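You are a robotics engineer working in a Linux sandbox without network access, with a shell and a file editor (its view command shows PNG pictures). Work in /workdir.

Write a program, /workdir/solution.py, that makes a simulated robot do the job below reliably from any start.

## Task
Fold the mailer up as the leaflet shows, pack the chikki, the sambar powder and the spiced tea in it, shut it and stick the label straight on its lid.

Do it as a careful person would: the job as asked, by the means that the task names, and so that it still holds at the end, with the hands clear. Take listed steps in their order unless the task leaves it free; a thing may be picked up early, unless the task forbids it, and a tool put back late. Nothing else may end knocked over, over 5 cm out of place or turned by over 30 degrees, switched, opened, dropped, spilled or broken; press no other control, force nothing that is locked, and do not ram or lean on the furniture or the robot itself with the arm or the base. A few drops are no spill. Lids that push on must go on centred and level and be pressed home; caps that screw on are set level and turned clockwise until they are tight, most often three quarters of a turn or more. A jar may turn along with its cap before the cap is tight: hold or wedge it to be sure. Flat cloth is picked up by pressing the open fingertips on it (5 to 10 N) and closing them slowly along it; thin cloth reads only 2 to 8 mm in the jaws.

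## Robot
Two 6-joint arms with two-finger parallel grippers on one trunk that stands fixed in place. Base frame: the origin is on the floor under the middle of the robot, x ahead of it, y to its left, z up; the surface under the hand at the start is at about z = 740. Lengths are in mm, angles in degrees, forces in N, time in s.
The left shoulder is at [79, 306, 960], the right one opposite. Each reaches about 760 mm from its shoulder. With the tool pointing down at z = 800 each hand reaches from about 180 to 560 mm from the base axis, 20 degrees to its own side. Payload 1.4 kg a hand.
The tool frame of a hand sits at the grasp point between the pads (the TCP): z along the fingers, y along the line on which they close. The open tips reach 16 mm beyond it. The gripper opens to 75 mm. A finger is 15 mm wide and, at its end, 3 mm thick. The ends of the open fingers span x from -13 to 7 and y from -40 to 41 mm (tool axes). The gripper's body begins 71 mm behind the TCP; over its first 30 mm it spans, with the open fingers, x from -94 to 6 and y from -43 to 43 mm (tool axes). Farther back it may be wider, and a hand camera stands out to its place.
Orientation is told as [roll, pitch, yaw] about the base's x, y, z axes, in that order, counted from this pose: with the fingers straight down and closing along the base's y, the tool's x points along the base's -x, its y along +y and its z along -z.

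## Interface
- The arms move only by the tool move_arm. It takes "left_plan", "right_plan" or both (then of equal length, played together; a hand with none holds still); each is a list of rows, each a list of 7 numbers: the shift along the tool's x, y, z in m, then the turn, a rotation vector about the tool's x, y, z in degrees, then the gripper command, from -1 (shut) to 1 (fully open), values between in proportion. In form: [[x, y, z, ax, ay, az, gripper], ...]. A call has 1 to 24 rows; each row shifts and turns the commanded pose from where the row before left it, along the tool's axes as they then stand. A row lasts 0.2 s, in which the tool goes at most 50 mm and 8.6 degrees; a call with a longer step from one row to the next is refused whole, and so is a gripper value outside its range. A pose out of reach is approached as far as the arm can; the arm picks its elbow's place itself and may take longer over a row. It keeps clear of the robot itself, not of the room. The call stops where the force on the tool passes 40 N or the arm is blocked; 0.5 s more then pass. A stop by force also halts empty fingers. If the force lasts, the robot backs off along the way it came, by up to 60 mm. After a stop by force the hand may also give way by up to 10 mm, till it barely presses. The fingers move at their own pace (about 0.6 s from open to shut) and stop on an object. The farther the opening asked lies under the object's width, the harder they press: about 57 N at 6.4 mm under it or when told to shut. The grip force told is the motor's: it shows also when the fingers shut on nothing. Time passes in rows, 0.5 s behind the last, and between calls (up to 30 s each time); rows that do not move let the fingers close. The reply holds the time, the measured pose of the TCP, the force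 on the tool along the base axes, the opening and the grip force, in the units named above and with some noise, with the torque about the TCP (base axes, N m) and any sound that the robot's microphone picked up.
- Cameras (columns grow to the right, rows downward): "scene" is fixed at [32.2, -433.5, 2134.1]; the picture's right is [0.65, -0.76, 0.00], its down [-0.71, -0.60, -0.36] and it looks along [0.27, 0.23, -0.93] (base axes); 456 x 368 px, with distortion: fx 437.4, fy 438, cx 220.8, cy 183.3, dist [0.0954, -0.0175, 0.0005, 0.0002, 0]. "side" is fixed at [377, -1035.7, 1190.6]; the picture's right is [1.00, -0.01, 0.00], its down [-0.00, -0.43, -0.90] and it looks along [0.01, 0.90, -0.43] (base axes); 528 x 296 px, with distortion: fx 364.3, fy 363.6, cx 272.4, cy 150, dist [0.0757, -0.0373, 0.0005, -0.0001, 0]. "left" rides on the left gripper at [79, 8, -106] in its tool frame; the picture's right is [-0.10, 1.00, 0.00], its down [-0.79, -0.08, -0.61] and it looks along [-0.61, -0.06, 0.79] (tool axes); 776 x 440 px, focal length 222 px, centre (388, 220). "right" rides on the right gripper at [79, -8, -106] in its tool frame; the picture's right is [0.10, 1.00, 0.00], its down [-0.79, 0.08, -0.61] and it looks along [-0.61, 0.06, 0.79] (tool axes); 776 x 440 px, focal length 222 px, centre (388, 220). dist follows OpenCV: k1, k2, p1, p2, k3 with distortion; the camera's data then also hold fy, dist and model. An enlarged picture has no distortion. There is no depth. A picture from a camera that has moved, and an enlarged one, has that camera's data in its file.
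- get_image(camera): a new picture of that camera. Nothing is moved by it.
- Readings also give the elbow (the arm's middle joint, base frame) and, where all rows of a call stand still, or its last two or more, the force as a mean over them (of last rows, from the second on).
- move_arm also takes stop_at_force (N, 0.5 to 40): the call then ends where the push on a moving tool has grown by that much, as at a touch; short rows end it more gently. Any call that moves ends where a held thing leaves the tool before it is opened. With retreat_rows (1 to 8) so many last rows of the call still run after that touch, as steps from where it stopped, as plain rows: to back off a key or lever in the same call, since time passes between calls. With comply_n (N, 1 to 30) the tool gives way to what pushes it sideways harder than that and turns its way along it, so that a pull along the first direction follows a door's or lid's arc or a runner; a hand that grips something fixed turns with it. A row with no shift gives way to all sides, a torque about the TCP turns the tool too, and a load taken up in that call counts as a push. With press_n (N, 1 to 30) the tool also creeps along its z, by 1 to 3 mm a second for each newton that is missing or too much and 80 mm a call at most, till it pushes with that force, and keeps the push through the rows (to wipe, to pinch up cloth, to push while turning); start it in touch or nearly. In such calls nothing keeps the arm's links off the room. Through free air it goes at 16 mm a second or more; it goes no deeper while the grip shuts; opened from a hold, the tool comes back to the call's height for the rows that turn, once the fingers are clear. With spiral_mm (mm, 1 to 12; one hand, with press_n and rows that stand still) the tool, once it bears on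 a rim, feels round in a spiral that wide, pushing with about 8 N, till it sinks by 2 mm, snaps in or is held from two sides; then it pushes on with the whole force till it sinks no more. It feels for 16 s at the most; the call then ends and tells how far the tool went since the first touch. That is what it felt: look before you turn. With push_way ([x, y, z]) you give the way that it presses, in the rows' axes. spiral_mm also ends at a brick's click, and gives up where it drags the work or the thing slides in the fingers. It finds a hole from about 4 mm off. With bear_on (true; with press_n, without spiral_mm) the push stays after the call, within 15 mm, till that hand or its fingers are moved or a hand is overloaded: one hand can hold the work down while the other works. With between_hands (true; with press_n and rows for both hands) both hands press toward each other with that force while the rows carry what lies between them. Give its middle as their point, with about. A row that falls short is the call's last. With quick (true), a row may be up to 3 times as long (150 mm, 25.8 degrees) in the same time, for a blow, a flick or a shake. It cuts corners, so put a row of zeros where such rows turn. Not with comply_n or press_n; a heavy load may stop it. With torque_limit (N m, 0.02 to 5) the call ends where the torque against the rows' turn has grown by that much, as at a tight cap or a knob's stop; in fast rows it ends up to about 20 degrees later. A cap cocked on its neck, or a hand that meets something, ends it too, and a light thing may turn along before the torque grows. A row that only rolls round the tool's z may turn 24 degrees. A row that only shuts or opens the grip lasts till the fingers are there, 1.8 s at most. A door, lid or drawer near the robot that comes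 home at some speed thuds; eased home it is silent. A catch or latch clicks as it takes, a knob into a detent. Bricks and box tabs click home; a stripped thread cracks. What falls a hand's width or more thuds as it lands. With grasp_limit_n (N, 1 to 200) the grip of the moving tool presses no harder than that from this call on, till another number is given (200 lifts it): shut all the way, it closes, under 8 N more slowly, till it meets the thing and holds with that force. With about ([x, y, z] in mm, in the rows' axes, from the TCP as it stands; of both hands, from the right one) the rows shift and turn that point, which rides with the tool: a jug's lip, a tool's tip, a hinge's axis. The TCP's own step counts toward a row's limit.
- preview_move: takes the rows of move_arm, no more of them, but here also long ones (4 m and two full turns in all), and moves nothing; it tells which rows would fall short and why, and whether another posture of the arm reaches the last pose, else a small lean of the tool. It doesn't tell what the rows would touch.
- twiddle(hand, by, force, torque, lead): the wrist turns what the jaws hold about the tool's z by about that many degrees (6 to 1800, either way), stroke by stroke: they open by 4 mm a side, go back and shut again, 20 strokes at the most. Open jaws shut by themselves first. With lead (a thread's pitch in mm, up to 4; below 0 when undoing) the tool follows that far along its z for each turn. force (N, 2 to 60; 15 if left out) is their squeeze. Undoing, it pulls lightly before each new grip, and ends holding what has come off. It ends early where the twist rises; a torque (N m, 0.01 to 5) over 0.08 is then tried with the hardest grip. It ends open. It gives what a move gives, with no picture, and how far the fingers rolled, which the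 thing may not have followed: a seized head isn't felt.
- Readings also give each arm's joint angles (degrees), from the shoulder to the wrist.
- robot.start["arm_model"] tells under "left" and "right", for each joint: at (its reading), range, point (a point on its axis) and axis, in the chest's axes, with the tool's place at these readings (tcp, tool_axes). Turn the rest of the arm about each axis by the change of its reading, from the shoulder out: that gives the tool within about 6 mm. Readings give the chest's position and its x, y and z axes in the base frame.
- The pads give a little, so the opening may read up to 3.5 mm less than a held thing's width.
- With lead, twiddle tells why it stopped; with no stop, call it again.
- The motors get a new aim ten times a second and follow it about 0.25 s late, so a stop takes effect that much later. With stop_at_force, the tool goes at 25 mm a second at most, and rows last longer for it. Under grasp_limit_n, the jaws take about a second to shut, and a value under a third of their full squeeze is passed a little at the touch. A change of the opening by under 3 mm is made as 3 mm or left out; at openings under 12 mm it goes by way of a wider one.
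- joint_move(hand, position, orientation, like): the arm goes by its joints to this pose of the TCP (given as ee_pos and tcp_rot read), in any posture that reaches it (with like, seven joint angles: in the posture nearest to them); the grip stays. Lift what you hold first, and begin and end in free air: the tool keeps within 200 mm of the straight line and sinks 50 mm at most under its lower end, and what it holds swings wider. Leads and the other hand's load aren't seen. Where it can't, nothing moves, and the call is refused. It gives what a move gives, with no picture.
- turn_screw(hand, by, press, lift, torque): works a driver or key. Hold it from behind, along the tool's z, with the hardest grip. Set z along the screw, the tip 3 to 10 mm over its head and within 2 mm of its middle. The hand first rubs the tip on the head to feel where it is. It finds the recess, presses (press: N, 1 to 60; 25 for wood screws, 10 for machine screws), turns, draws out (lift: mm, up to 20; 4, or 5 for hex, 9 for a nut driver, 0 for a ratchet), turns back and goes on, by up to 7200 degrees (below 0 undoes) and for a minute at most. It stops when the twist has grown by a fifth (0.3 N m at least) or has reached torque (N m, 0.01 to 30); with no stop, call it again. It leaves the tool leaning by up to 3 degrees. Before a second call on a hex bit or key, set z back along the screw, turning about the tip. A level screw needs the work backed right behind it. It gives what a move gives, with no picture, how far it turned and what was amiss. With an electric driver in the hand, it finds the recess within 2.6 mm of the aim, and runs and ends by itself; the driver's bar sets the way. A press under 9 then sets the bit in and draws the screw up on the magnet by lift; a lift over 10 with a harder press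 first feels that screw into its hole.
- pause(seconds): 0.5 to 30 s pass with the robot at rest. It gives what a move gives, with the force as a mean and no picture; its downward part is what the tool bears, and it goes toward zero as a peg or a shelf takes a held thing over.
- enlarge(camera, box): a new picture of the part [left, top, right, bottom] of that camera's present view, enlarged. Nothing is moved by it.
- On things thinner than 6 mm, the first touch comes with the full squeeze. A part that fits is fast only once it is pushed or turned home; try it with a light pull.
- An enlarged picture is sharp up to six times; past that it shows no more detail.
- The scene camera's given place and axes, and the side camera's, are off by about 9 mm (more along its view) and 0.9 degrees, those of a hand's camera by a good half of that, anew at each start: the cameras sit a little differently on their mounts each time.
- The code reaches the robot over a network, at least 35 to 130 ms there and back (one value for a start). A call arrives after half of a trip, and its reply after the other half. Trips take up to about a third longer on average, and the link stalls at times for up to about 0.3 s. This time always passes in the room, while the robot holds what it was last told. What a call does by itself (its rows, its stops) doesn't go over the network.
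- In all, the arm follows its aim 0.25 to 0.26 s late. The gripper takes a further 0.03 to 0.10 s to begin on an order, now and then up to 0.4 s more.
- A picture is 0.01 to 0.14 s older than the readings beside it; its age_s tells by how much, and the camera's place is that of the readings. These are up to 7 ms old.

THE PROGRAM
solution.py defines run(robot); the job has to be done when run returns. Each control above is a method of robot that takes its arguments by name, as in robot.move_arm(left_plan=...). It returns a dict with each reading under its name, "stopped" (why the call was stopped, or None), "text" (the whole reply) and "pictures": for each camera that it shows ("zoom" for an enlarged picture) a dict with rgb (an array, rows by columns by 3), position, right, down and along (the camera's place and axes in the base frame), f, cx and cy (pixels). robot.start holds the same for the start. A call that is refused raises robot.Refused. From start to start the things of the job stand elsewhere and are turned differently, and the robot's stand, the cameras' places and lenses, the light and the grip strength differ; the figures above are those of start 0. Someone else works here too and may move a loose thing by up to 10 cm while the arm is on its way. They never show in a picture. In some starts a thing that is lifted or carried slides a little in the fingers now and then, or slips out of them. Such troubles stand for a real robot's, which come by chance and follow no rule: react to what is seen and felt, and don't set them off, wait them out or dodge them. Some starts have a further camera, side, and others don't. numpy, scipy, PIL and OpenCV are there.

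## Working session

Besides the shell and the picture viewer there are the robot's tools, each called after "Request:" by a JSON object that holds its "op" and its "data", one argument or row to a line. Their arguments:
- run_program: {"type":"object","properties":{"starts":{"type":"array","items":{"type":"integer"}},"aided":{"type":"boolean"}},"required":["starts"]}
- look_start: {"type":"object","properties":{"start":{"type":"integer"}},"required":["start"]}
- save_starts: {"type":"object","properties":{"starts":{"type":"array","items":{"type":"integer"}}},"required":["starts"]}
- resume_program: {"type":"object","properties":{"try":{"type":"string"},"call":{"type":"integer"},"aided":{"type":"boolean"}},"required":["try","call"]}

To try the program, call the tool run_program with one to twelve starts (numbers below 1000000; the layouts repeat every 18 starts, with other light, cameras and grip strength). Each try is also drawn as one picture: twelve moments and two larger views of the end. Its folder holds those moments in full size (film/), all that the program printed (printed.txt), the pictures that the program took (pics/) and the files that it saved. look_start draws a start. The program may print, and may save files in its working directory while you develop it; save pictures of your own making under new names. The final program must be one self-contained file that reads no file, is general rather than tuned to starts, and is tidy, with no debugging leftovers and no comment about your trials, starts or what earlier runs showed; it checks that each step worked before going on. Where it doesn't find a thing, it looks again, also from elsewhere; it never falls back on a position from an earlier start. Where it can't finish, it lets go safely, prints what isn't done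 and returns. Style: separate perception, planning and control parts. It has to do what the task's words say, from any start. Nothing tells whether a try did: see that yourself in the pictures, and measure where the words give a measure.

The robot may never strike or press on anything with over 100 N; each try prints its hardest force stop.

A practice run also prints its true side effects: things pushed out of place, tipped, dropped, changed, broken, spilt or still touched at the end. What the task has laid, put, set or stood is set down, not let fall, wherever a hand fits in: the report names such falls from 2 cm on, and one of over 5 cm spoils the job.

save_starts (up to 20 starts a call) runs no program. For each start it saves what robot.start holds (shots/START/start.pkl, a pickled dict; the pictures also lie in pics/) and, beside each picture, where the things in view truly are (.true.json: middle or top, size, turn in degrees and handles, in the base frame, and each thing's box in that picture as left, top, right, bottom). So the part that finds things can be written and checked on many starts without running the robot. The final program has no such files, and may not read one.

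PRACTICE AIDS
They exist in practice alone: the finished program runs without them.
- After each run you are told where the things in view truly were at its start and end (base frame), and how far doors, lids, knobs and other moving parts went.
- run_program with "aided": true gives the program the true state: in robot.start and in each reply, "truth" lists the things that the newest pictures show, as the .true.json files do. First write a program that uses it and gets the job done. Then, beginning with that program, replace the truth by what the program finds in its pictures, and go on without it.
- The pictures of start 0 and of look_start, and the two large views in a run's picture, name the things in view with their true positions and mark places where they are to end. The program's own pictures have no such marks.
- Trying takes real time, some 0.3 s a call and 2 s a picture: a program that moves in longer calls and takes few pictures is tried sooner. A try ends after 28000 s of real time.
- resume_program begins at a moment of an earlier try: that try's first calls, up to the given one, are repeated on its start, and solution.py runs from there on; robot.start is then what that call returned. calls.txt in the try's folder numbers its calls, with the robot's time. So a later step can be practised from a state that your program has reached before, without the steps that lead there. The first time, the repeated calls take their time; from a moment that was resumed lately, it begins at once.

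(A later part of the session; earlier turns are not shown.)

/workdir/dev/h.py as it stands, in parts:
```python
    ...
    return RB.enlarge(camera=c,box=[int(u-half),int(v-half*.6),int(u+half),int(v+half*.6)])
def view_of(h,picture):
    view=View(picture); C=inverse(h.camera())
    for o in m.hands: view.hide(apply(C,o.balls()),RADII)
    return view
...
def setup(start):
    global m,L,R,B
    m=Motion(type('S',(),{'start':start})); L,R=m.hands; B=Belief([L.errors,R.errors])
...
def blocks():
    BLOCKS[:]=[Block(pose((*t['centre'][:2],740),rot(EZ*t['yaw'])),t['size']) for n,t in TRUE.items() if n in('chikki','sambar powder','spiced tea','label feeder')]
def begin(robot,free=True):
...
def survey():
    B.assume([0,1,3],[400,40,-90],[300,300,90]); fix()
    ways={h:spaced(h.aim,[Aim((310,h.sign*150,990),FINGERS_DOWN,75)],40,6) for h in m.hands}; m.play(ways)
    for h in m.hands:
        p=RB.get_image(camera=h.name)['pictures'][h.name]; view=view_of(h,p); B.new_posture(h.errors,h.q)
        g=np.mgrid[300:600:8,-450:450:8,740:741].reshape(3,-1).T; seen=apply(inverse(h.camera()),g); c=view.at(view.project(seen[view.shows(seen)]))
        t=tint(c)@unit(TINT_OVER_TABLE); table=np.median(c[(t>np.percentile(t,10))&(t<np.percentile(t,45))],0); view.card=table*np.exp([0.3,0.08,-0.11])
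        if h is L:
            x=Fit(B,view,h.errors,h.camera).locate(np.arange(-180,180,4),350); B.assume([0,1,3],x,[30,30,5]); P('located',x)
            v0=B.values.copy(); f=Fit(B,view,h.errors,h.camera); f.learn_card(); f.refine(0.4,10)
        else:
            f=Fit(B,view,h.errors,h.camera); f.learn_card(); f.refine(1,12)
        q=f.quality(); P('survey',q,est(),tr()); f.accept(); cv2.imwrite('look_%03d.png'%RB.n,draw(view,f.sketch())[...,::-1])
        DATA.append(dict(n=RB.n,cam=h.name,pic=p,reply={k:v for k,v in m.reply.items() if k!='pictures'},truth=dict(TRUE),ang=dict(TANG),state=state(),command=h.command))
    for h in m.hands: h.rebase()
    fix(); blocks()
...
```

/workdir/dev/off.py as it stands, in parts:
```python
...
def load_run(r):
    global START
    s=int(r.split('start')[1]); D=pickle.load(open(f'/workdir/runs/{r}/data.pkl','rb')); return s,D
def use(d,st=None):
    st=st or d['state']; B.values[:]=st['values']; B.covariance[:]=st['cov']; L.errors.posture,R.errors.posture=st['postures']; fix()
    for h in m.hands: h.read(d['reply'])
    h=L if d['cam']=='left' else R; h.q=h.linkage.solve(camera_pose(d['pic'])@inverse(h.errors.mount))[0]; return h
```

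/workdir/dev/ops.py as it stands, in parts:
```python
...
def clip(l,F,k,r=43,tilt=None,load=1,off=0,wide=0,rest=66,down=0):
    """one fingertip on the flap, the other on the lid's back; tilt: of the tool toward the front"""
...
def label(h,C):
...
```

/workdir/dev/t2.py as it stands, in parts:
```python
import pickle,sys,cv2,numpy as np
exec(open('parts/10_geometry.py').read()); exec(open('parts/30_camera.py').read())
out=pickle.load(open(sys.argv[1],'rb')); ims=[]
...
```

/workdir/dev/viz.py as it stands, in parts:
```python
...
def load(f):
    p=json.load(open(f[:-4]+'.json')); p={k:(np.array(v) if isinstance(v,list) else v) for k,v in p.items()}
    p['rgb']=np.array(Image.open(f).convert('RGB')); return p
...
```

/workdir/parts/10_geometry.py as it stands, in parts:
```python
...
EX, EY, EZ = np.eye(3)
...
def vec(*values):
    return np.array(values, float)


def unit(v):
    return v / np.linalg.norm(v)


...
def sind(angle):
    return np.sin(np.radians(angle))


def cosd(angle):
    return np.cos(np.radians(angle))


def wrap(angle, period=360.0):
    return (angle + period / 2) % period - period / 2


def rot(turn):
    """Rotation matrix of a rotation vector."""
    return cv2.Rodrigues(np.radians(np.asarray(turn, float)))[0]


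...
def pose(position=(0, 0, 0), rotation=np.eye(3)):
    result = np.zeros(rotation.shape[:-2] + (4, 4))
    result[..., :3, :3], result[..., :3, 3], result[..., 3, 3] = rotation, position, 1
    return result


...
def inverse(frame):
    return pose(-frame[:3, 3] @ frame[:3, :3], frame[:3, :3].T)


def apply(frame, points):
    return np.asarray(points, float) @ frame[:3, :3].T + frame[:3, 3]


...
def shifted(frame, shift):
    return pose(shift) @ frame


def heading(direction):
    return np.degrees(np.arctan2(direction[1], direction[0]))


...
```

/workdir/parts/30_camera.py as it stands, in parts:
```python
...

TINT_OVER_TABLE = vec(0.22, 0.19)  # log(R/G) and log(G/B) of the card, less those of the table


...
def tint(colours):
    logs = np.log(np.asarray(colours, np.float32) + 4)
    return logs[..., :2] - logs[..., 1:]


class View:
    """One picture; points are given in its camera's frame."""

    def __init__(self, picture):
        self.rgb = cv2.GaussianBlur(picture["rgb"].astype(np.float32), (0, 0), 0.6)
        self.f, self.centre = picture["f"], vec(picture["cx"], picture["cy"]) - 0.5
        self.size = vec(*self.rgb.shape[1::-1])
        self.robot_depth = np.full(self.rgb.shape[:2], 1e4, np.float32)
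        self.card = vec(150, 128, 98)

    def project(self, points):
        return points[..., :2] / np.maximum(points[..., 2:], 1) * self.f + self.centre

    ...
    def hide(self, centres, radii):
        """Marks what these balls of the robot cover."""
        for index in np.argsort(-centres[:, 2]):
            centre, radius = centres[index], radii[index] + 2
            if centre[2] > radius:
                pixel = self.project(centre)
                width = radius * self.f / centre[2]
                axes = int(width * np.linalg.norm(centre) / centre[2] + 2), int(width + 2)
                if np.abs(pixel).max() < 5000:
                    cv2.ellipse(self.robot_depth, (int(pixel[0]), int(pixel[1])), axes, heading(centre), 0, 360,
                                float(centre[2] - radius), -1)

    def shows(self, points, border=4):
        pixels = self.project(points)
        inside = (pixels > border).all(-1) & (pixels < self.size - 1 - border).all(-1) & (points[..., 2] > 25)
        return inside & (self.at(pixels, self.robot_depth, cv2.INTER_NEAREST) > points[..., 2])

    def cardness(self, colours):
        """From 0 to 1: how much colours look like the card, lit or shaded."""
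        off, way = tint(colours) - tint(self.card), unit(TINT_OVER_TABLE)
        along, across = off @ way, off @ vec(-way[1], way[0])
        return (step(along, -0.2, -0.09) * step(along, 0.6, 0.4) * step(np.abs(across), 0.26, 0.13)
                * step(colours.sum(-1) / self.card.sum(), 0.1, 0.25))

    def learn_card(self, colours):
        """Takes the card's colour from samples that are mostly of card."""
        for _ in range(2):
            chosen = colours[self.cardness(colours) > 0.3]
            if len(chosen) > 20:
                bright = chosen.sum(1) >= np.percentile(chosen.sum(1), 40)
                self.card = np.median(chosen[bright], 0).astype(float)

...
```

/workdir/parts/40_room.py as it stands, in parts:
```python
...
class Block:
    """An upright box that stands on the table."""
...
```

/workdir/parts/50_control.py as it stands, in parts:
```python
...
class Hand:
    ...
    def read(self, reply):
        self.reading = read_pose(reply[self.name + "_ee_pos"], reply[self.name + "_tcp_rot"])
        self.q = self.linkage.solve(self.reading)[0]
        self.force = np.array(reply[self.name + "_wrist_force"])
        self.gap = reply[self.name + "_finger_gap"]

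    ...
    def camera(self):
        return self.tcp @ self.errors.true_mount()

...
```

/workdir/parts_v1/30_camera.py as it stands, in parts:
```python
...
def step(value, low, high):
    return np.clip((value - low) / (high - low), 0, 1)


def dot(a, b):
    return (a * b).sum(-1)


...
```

View /workdir/viz/m.png

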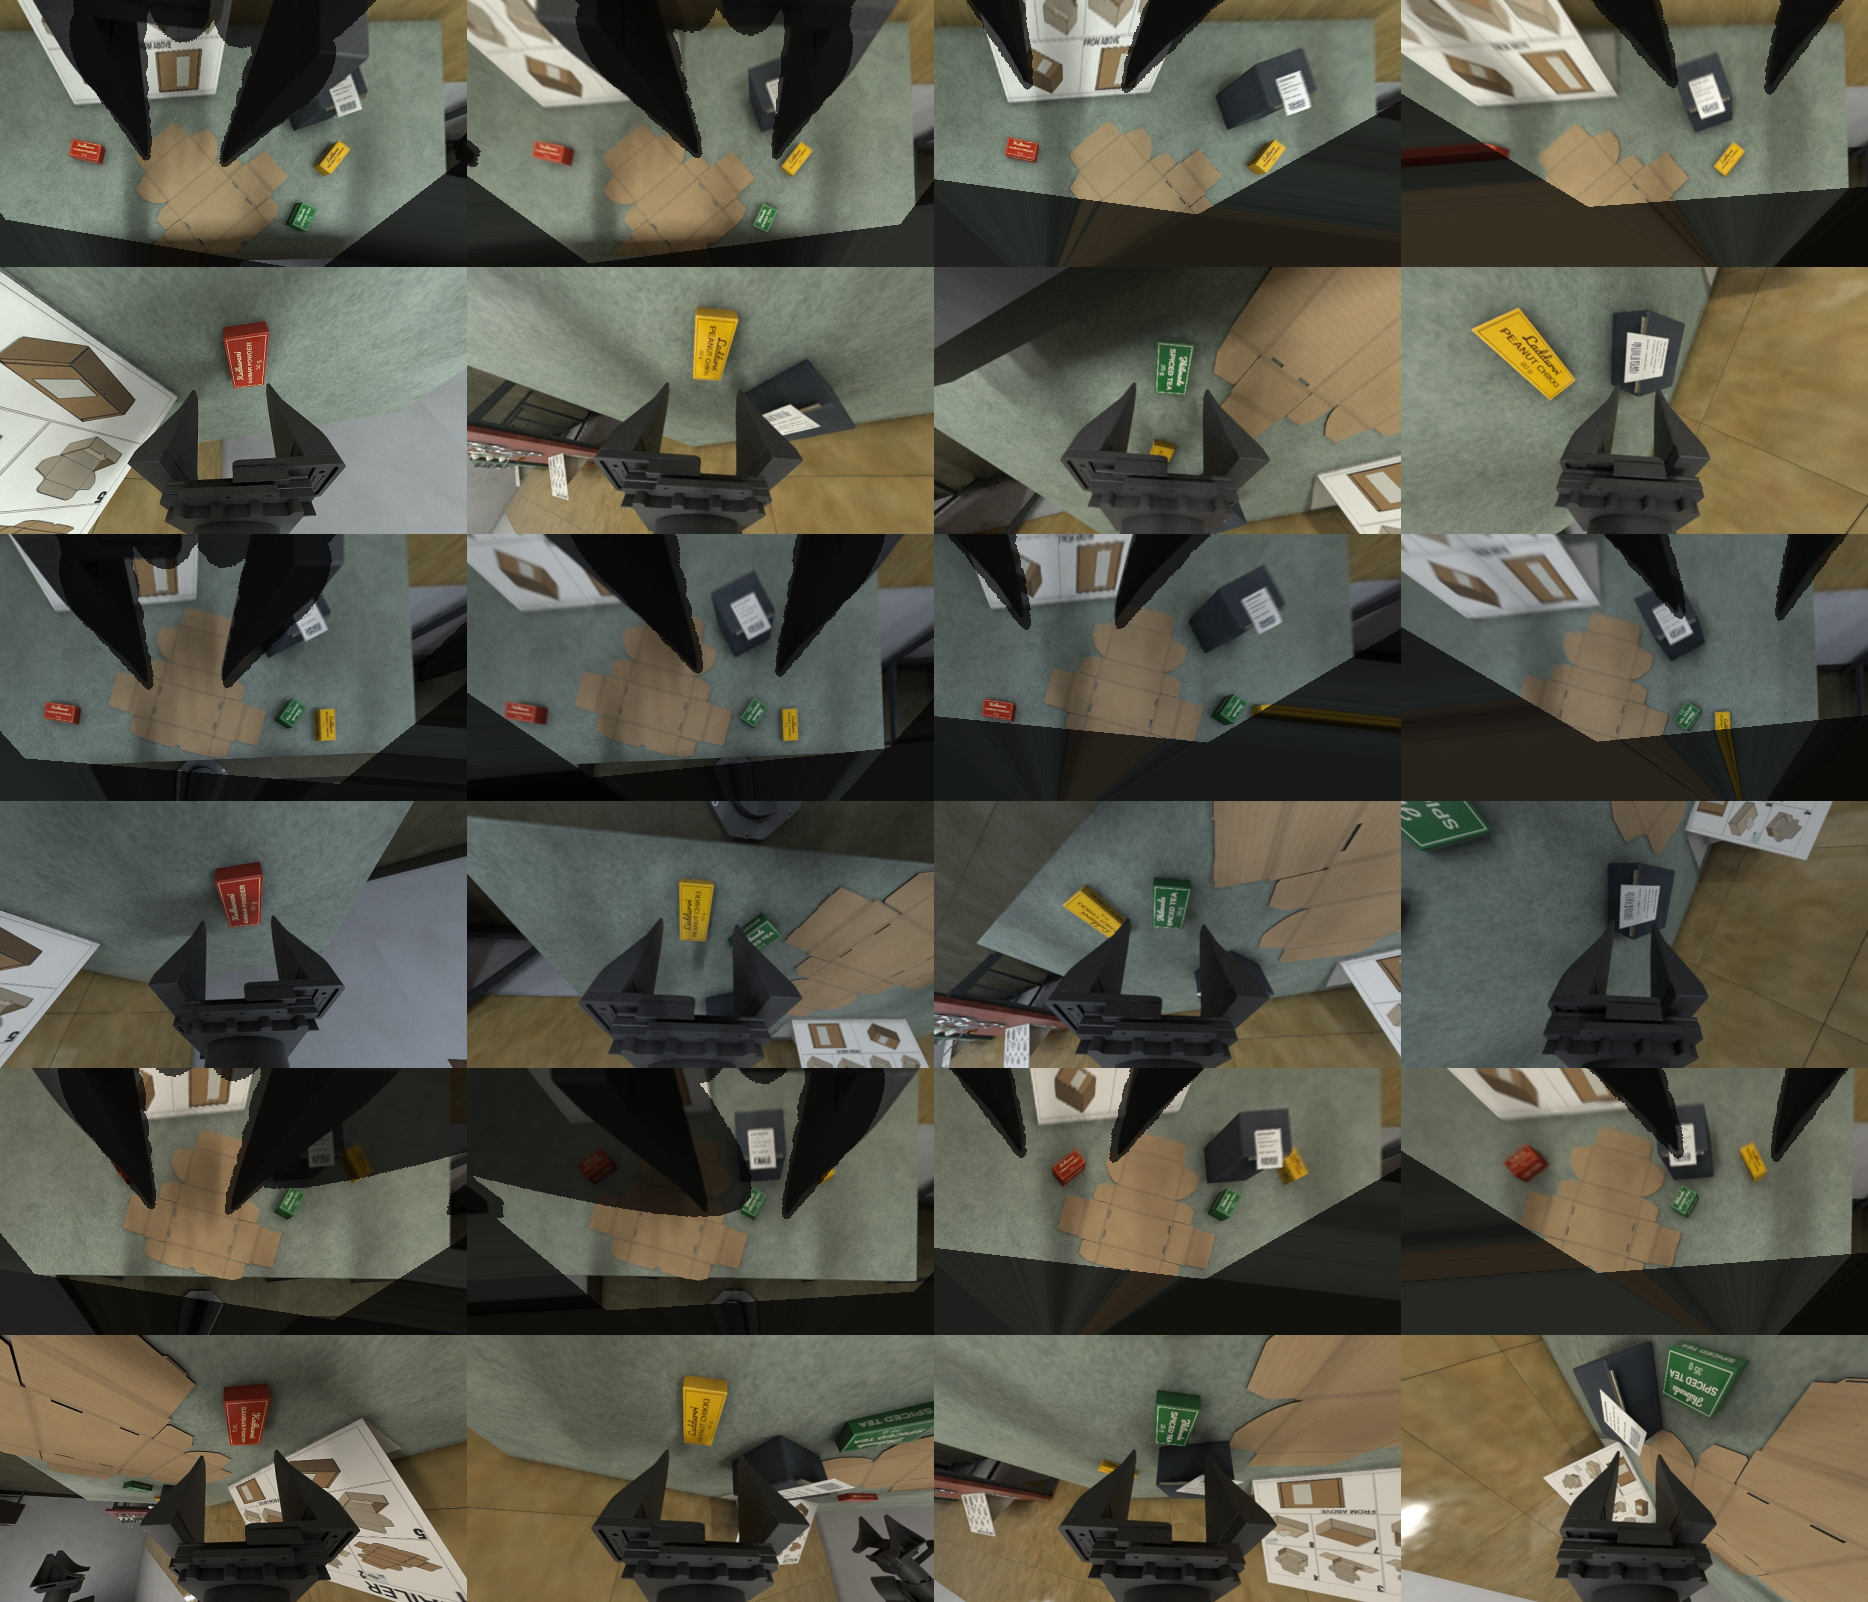

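```bash
cd /workdir; cp -r parts parts_v2; cp -r dev dev_v2; python3 - <<'E'
import re
p='parts/30_camera.py'; s=open(p).read()
s=s.replace('''    def __init__(self, picture):
        self.rgb = cv2.GaussianBlur(picture["rgb"].astype(np.float32), (0, 0), 0.6)''','''    def __init__(self, picture):
        self.rgb = cv2.GaussianBlur(picture["rgb"].astype(np.float32), (0, 0), 0.6)''')
s=s.replace("            if centre[2] > radius:\n","            if centre[2] > radius + 15:\n")
s=s.replace("        self.card = vec(150, 128, 98)\n","        self.table = self.card = None\n")
s=s.replace("TINT_OVER_TABLE = vec(0.22, 0.19)  # log(R/G) and log(G/B) of the card, less those of the table\n","CARD_OVER_TABLE = np.exp(vec(0.3, 0.08, -0.11))\n")
s=s.replace("unit(TINT_OVER_TABLE)","CARDWARD")
s=s.replace('''

class View:''','''

CARDWARD = unit(-np.diff(np.log(CARD_OVER_TABLE)))


class View:''')
s=s.replace('''    def learn_card(self, colours):''','''    def learn_table(self, colours):
        """Takes the table's colour from samples of which a good part show it, and guesses the card's from that."""
        brown = tint(colours) @ CARDWARD
        low, high = np.percentile(brown, (10, 45))
        self.table = np.median(colours[(brown >= low) & (brown <= high)], 0).astype(float)
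        self.card = self.table * CARD_OVER_TABLE

    def learn_card(self, colours):''')
open(p,'w').write(s)
E
cat > parts/36_things.py <<'E'

# ============================================================================
# Perception: the other things on the table
# ============================================================================

CARTONS = {"sambar powder": vec(85, 48, 22), "chikki": vec(90, 42, 18), "spiced tea": vec(70, 48, 22)}
FEEDER, LABEL = vec(120, 118, 75), vec(60, 90, 0)
LABEL_ON_FEEDER = pose((0, -38, 75))
CORNERS = np.array(list(itertools.product((-0.5, 0.5), (-0.5, 0.5), (0, 1))))
FACES = np.array([(0, 2, 3, 1), (4, 5, 7, 6), (0, 1, 5, 4), (2, 6, 7, 3), (0, 4, 6, 2), (1, 3, 7, 5)])


def flat_poses(places):
    """Poses of rows of x, y and yaw."""
    x, y, yaw = np.moveaxis(np.asarray(places, float), -1, 0)
    result = np.tile(np.eye(4), x.shape + (1, 1))
    result[..., 0, :], result[..., 1, :] = (np.stack(row, -1) for row in (
        (cosd(yaw), -sind(yaw), 0 * x, x), (sind(yaw), cosd(yaw), 0 * x, y)))
    return result


class Colours:
    """For each pixel of a view, from 0 to 1: how much it looks like each kind of thing."""

    def __init__(self, view, camera):
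        self.view, self.camera = view, camera
        self.relative = (view.rgb + 3) / np.float32(view.table + 3)
        red, green = np.moveaxis(tint(view.rgb) - tint(view.table), -1, 0)
        light = self.relative.mean(-1)
        self.like = {
            "sambar powder": step(red, 0.6, 0.95) * step(green, 0.75, 0.5),
            "chikki": step(green, 0.7, 1.1) * step(red, 0.85, 0.65) * step(red, -0.05, 0.1),
            "spiced tea": step(red, -0.2, -0.45) * step(green, -0.1, 0.1),
            "feeder": step(light, 0.7, 0.5) * step(green, -0.08, -0.2),
            "table": step(np.hypot(red, green), 0.16, 0.09) * step(light, 0.35, 0.5) * step(light, 1.55, 1.35),
            "card": view.cardness(view.rgb) * step(light, 0.35, 0.5),
            "paper": step(self.relative.min(-1), 1.15, 1.4)}
        self.open = np.pad(view.robot_depth[2:-2, 2:-2] > 1000, 2)

    def at(self, points, image):
        """An image's values where these points of the base frame show; 0 where they don't."""
        seen = apply(inverse(self.camera), points)
        return self.view.at(self.view.project(seen), np.float32(image)) * self.view.shows(seen)

    def evidence(self, name):
        """Pixels speak for a thing by its colour, and against it where the table or the card shows."""
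        return self.like[name] - (1 - self.like[name]) * np.maximum(self.like["table"], self.like["card"])

    def whiteness(self, frame):
        """Evidence for the label, judged by the lightest part of where it is believed to be."""
        light = self.relative.min(-1)
        white = np.percentile(self.at(apply(frame, LABEL * np.mgrid[-8:9, -8:9, :1].T / 16), light), 85)
        return 2 * step(light / max(white, 0.8), 0.6, 0.85) - 1


class Outline:
    """Sums up the evidence in one picture within the outline of a box that is carried by the pose sought."""

    PARTS = (np.arange(20)[:, None] + 0.5) / 20

    def __init__(self, colours, evidence, size, offset=np.eye(4)):
        self.view, self.camera, self.corners = colours.view, colours.camera, apply(offset, CORNERS * size)
        self.sums = np.cumsum(np.float32(evidence * colours.open), 1)

    def cover(self, frames):
        """For each pose: the evidence within the outline, summed along its rim, and the outline's area."""
        seen = inverse(self.camera) @ frames
        corners = self.corners @ np.swapaxes(seen[:, :3, :3], 1, 2) + seen[:, None, :3, 3]
        faces = self.view.project(corners)[:, FACES] - (0.5, 0)
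        sides = np.roll(faces, -1, 2) - faces
        rims = self.view.at(faces[..., None, :] + sides[..., None, :] * self.PARTS, self.sums).mean(-1)
        areas = dot(faces[..., 0] + sides[..., 0] / 2, sides[..., 1])
        facing = (areas > 0) & (corners[..., 2] > 20).all(-1, keepdims=True)
        return dot(dot(rims, sides[..., 1]), facing), dot(areas, facing)


def fit_outlines(outlines, frame, shift, turn):
    """The pose, near this one and in its plane, that covers most evidence; and its share of the best outline."""
    chance, middle, spread = np.random.default_rng(0), np.zeros((1, 3)), vec(shift, shift, turn)
    for _ in range(9):
        tries = np.vstack([middle, np.repeat(middle, 150 // len(middle), 0) + spread * chance.normal(size=(150, 3))])
        scores = sum(outline.cover(frame @ flat_poses(tries))[0] for outline in outlines)
        middle, spread = tries[np.argsort(-scores)[:5]], spread * 0.55
    found = frame @ flat_poses(middle[:1])
    return found[0], max(total[0] / (area[0] + 30) for total, area in (each.cover(found) for each in outlines))


class Ground:
    """A map of the table top from several views."""

    CELL = 6
    GRID = np.mgrid[60:960:CELL, -750:750:CELL].transpose(1, 2, 0).astype(float)

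    def __init__(self, sights, level):
        """sights: the Colours of each view."""
        self.sights, self.level = sights, level
        seen = np.max([self.map(each, each.like["table"] + each.like["card"]) for each in sights], 0)
        top = cv2.medianBlur(np.uint8(seen > 0.4), 5)
        self.top = cv2.morphologyEx(top, cv2.MORPH_CLOSE, np.ones((27, 27)), borderValue=0)
        self.depth = cv2.distanceTransform(np.pad(self.top, 1), cv2.DIST_L2, 5)[1:-1, 1:-1] * self.CELL

    def map(self, sight, image, height=0):
        return sight.at(np.insert(self.GRID, 2, self.level + height, -1), image)

    def inside(self, points):
        """How far within the table's edge these points lie."""
        cell = ((points[..., :2] - self.GRID[0, 0]) / self.CELL + 0.5).clip(0, vec(*self.top.shape) - 1).astype(int)
        return self.depth[cell[..., 0], cell[..., 1]]

    def spot(self, sights, name, height, width, near=None):
        """The place on the table that shows most of a thing's colour."""
        seen = sum(self.map(each, each.like[name], height) for each in sights) * (self.depth > 0)
        if near is not None:
            seen *= np.linalg.norm(self.GRID - near[:2], axis=-1) < 170
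        seen = cv2.GaussianBlur(seen, (0, 0), width / 3 / self.CELL)
        return pose((*self.GRID[np.unravel_index(seen.argmax(), seen.shape)], self.level))

    def carton(self, sights, name, near=None, height=0):
        """A carton, lying flat or on its side, and how well it shows."""
        start = shifted(self.spot(sights, name, height + 18, 50, near), EZ * height)
        found = []
        for size, doubt in ((CARTONS[name], 0), (CARTONS[name][[0, 2, 1]], 0.1)):
            outlines = [Outline(each, each.evidence(name), size) for each in sights]
            frame, share = fit_outlines(outlines, start, 8, 60)
            total = sum(outline.cover(frame[None])[0][0] for outline in outlines)
            found.append((total * (1 - doubt), Block(frame, size), share))
        return max(found, key=lambda each: each[0])[1:]

    def feeder(self, sights, near=None):
        """The feeder's pose, with the label's free end toward its -y, and how well it shows."""
        outlines = [Outline(each, each.evidence("feeder"), FEEDER) for each in sights]
        frame, share = fit_outlines(outlines, self.spot(sights, "feeder", 30, 130, near), 20, 40)
        labels = [Outline(each, 2 * each.like["paper"] - 1, LABEL, LABEL_ON_FEEDER) for each in sights]
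        turns = frame @ flat_poses([(0, 0, yaw) for yaw in (0, 90, 180, 270)])
        frame = turns[sum(label.cover(turns)[0] for label in labels).argmax()]
        return fit_outlines(outlines + labels, frame, 4, 3)[0], share

    def leaflet(self, feeder):
        """The room that the leaflet takes up, leaning back from its foot; None if it isn't near."""
        white = np.max([self.map(each, each.like["paper"]) for each in self.sights], 0) > 0.5
        white &= (self.GRID[..., 0] > 480) & ~cv2.erode(self.top, np.ones((7, 7))).astype(bool)
        count, parts, stats, _ = cv2.connectedComponentsWithStats(np.uint8(white))
        points = self.GRID[np.isin(parts, 1 + np.flatnonzero(stats[1:, 4] > 150))]
        points = points[(np.linalg.norm(points - feeder[:2, 3], axis=1) > 130) & (np.abs(points[:, 1]) < 600)]
        if len(points) < 100:
            return None
        feet = []
        for yaw in range(-40, 41, 2):
            local = points @ rot(EZ * yaw)[:2, :2]
            foot = local[local[:, 0] < np.percentile(local[:, 0], 0.5) + 15]
            feet.append((len(foot), yaw, foot[:, 0].min(), foot[:, 1].min(), foot[:, 1].max()))
        _, yaw, x, low, high = max(feet)
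        foot = pose(rotation=rot(EZ * yaw)) @ pose((x, (low + high) / 2, self.level), rot(EY * 20))
        return Block(foot @ pose((60, 0, 0)), (120, high - low + 20, 320))


def find_fingertips(views, expected):
    """Where the open fingers end in a hand's pictures: they alone are dark in all of them."""
    light = np.max([view.rgb[..., 0] / view.table[0] for view in views], 0)
    found = []
    for x, y in np.int32(expected):
        patch = cv2.resize(light[y - 25:y + 25, x - 30:x + 30], None, fx=4, fy=4)
        dark = np.uint8(patch < 0.6 * np.percentile(patch[-40:], 15) + 0.4 * np.percentile(patch[:60], 30))
        _, parts, stats, _ = cv2.connectedComponentsWithStats(dark)
        rows, columns = np.nonzero(parts == 1 + stats[1:, 4].argmax())
        tip = vec(columns[rows < rows.min() + 3].mean() + 0.5, rows.min())
        found.append(vec(x - 30, y - 25) + tip / 4 - 0.5)
    return np.array(found)
E
sed -i 's/^def view_of(h,picture):/def view_of0(h,picture):/' dev/h.py; cat >> dev/off.py <<'E'
def view_of(h,picture):
    view=view_of0(h,picture)
    if not hasattr(h,'table'):
        g=np.mgrid[300:600:8,-450:450:8,740:741].reshape(3,-1).T; seen=apply(inverse(h.camera()),g); view.learn_table(view.at(view.project(seen[view.shows(seen)]))); h.table=view.table
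    view.table=h.table; view.card=h.table*CARD_OVER_TABLE; return view
E
cat > dev/t12.py <<'E'
exec(open('/workdir/dev/off.py').read())
ims=[]; tips=[]
def err(F,t,per=180): return '%4.0f %4.0f %4.0f'%(*(F[:2,3]-t['centre'][:2]-(M[:2,3]-T['mailer']['centre'][:2])),wrap(heading(F[:,0])-t['yaw'],per))
for s in (0,1,2,3,4,5,6,7,8,9,11,12):
    _,D=load_run(f'081_start{s}'); setup(pickle.load(open(f'/workdir/shots/{s}/start.pkl','rb'))); S=[]; T=D[3]['truth']; t0=time.time()
    for d in D[:4]:
        h=use(d,D[3]['state']); S.append(Colours(view_of(h,d['pic']),h.camera()))
    G=Ground(S,M[2,3]); o=[]; blocks=[]
    for n in CARTONS: b,q=G.carton(S,n); o.append('%s q%.2f h%d |'%(err(b.frame,T[n]),q,b.size[2])); blocks.append(b)
    F,q=G.feeder(S); o.append('%s q%.2f'%(err(F@LABEL_ON_FEEDER,T['label'],360),q)); blocks+=[Block(F,FEEDER),G.leaflet(F)]
    print(s,*o,'%.1fs'%(time.time()-t0))
    im=np.dstack([G.map(S[0],S[0].view.rgb[...,c]) for c in range(3)])
    for k in S[1:]: im=np.maximum(im,np.dstack([G.map(k,k.view.rgb[...,c]) for c in range(3)]))
    im[G.top==0]*=(0.9,0.5,0.9); im=cv2.resize(np.uint8(im),None,fx=2,fy=2)
    for b in blocks:
        if b: cv2.polylines(im,[np.int32((apply(b.frame,CORNERS[[0,2,6,4]]*b.size)[:,:2]-G.GRID[0,0])/3)[:,::-1]],True,(0,0,255))
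    ims.append(im[::-1,::-1])
    for h in m.hands:
        V=[view_of(use(d,D[3]['state']),d['pic']) for d in D[:10] if d['cam']==h.name]
        e=V[0].project(apply(inverse(h.errors.mount),[(5.7,k*39.5,16) for k in (-1,1)])); f=find_fingertips(V,e); tips.append((s,len(V),*(f-e).ravel()))
print(np.array(tips).reshape(-1,12))
Image.fromarray(np.vstack([np.hstack(ims[i:i+4]) for i in range(0,len(ims),4)])).save('/workdir/viz/m.png')
E
python3 dev/t12.py
```

```text
0    5    1   -2 q0.57 h22 |   -2    2   -1 q0.68 h18 |    0    2    0 q0.47 h22 |    3    3    5 q0.02 1.8s
1   -4    6    2 q0.34 h22 |   13   -5    4 q0.71 h18 |    8    6   -0 q0.35 h22 |   17    7    4 q0.10 1.8s
2  -15   10   -2 q0.44 h22 |   20    5    2 q0.66 h18 |   14    1    7 q0.57 h22 |   23   13    6 q0.16 1.8s
3    7   -2   -5 q0.53 h22 |   -5   -1   -3 q0.62 h18 |   -4   -0    1 q0.45 h22 |   -2  -10   15 q0.20 1.8s
4    6   -2   -0 q0.51 h22 |   -4    1   -0 q0.58 h18 |   -2    1    0 q0.69 h22 |    2   -0    1 q0.14 2.0s
5  -10   -1   -2 q0.51 h22 |   17   -4    0 q0.74 h18 |   14   -1    3 q0.50 h22 |   21   12    2 q0.13 2.0s
6   -2   -7   -2 q0.55 h22 |    9   -2    2 q0.79 h18 |    7    2    2 q0.48 h22 |    9    0    2 q0.10 1.3s
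7    2   -2   -0 q0.33 h22 |    3   -3    1 q0.65 h18 |    3   -2    1 q0.48 h22 |   13    1   -0 q0.08 1.3s
8    0    1   -1 q0.62 h22 |    5   -3    2 q0.61 h18 |    4   -0    1 q0.53 h22 |    8    2    7 q0.08 1.3s
9   11   -5   -1 q0.52 h22 |   -7   -3   -0 q0.68 h18 |   -7    0   -1 q0.44 h22 |    4   -6   -0 q0.12 1.9s
11    2  -13  -10 q0.42 h48 |   -6    3   -4 q0.58 h18 |   -6    3   -0 q0.46 h22 |    1   -1    2 q0.02 1.3s
12   -2   -2    2 q0.46 h22 |    6    2    1 q0.63 h18 |    5    1    2 q0.40 h22 |   11    0    3 q0.04 1.4s
[[  0.    5.   -9.8  -3.   -2.   -3.2   0.    5.   -2.9  -1.9  -2.1  -1.3]
 [  1.    5.   -3.5   5.7  -1.    5.4   1.    5.   -1.2  -5.3  -3.7  -5.4]
 [  2.    5.   -3.9   3.6  -2.9   2.8   2.    5.    7.1   0.7   5.3   2.2]
 [  3.    3.   -2.7   8.   -4.    7.1   3.    2.  -21.    4.  -10.1   4.4]
 [  4.    5.   -2.5   3.8   0.    3.5   4.    5.   16.1  -0.9  12.7  -0.2]
 [  5.    5.   10.2  -1.5   4.9   0.2   5.    5.   -2.8   3.4  -0.4   4.2]
 [  6.    5.    7.2   0.5   3.8   0.2   6.    5.   -4.6  -7.9  10.9  -6. ]
 [  7.    5.    9.2  -2.4  11.5  -2.    7.    5.    7.7  -2.8   8.3  -1.7]
 [  8.    5.    0.2  -7.5   2.4  -8.4   8.    5.    0.4  -4.   -0.1  -3.6]
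 [  9.    5.    1.9   4.6  -6.5   5.6   9.    5.   -1.2   3.8  -1.9   4.9]
 [ 11.    5.    3.4   4.   -0.    4.5  11.    5.    3.4  -2.1  -2.   -1.7]
 [ 12.    5.   -1.2  -9.7  -7.9  -8.3  12.    5.  -13.4  -1.9  -8.6  -1.7]]
```

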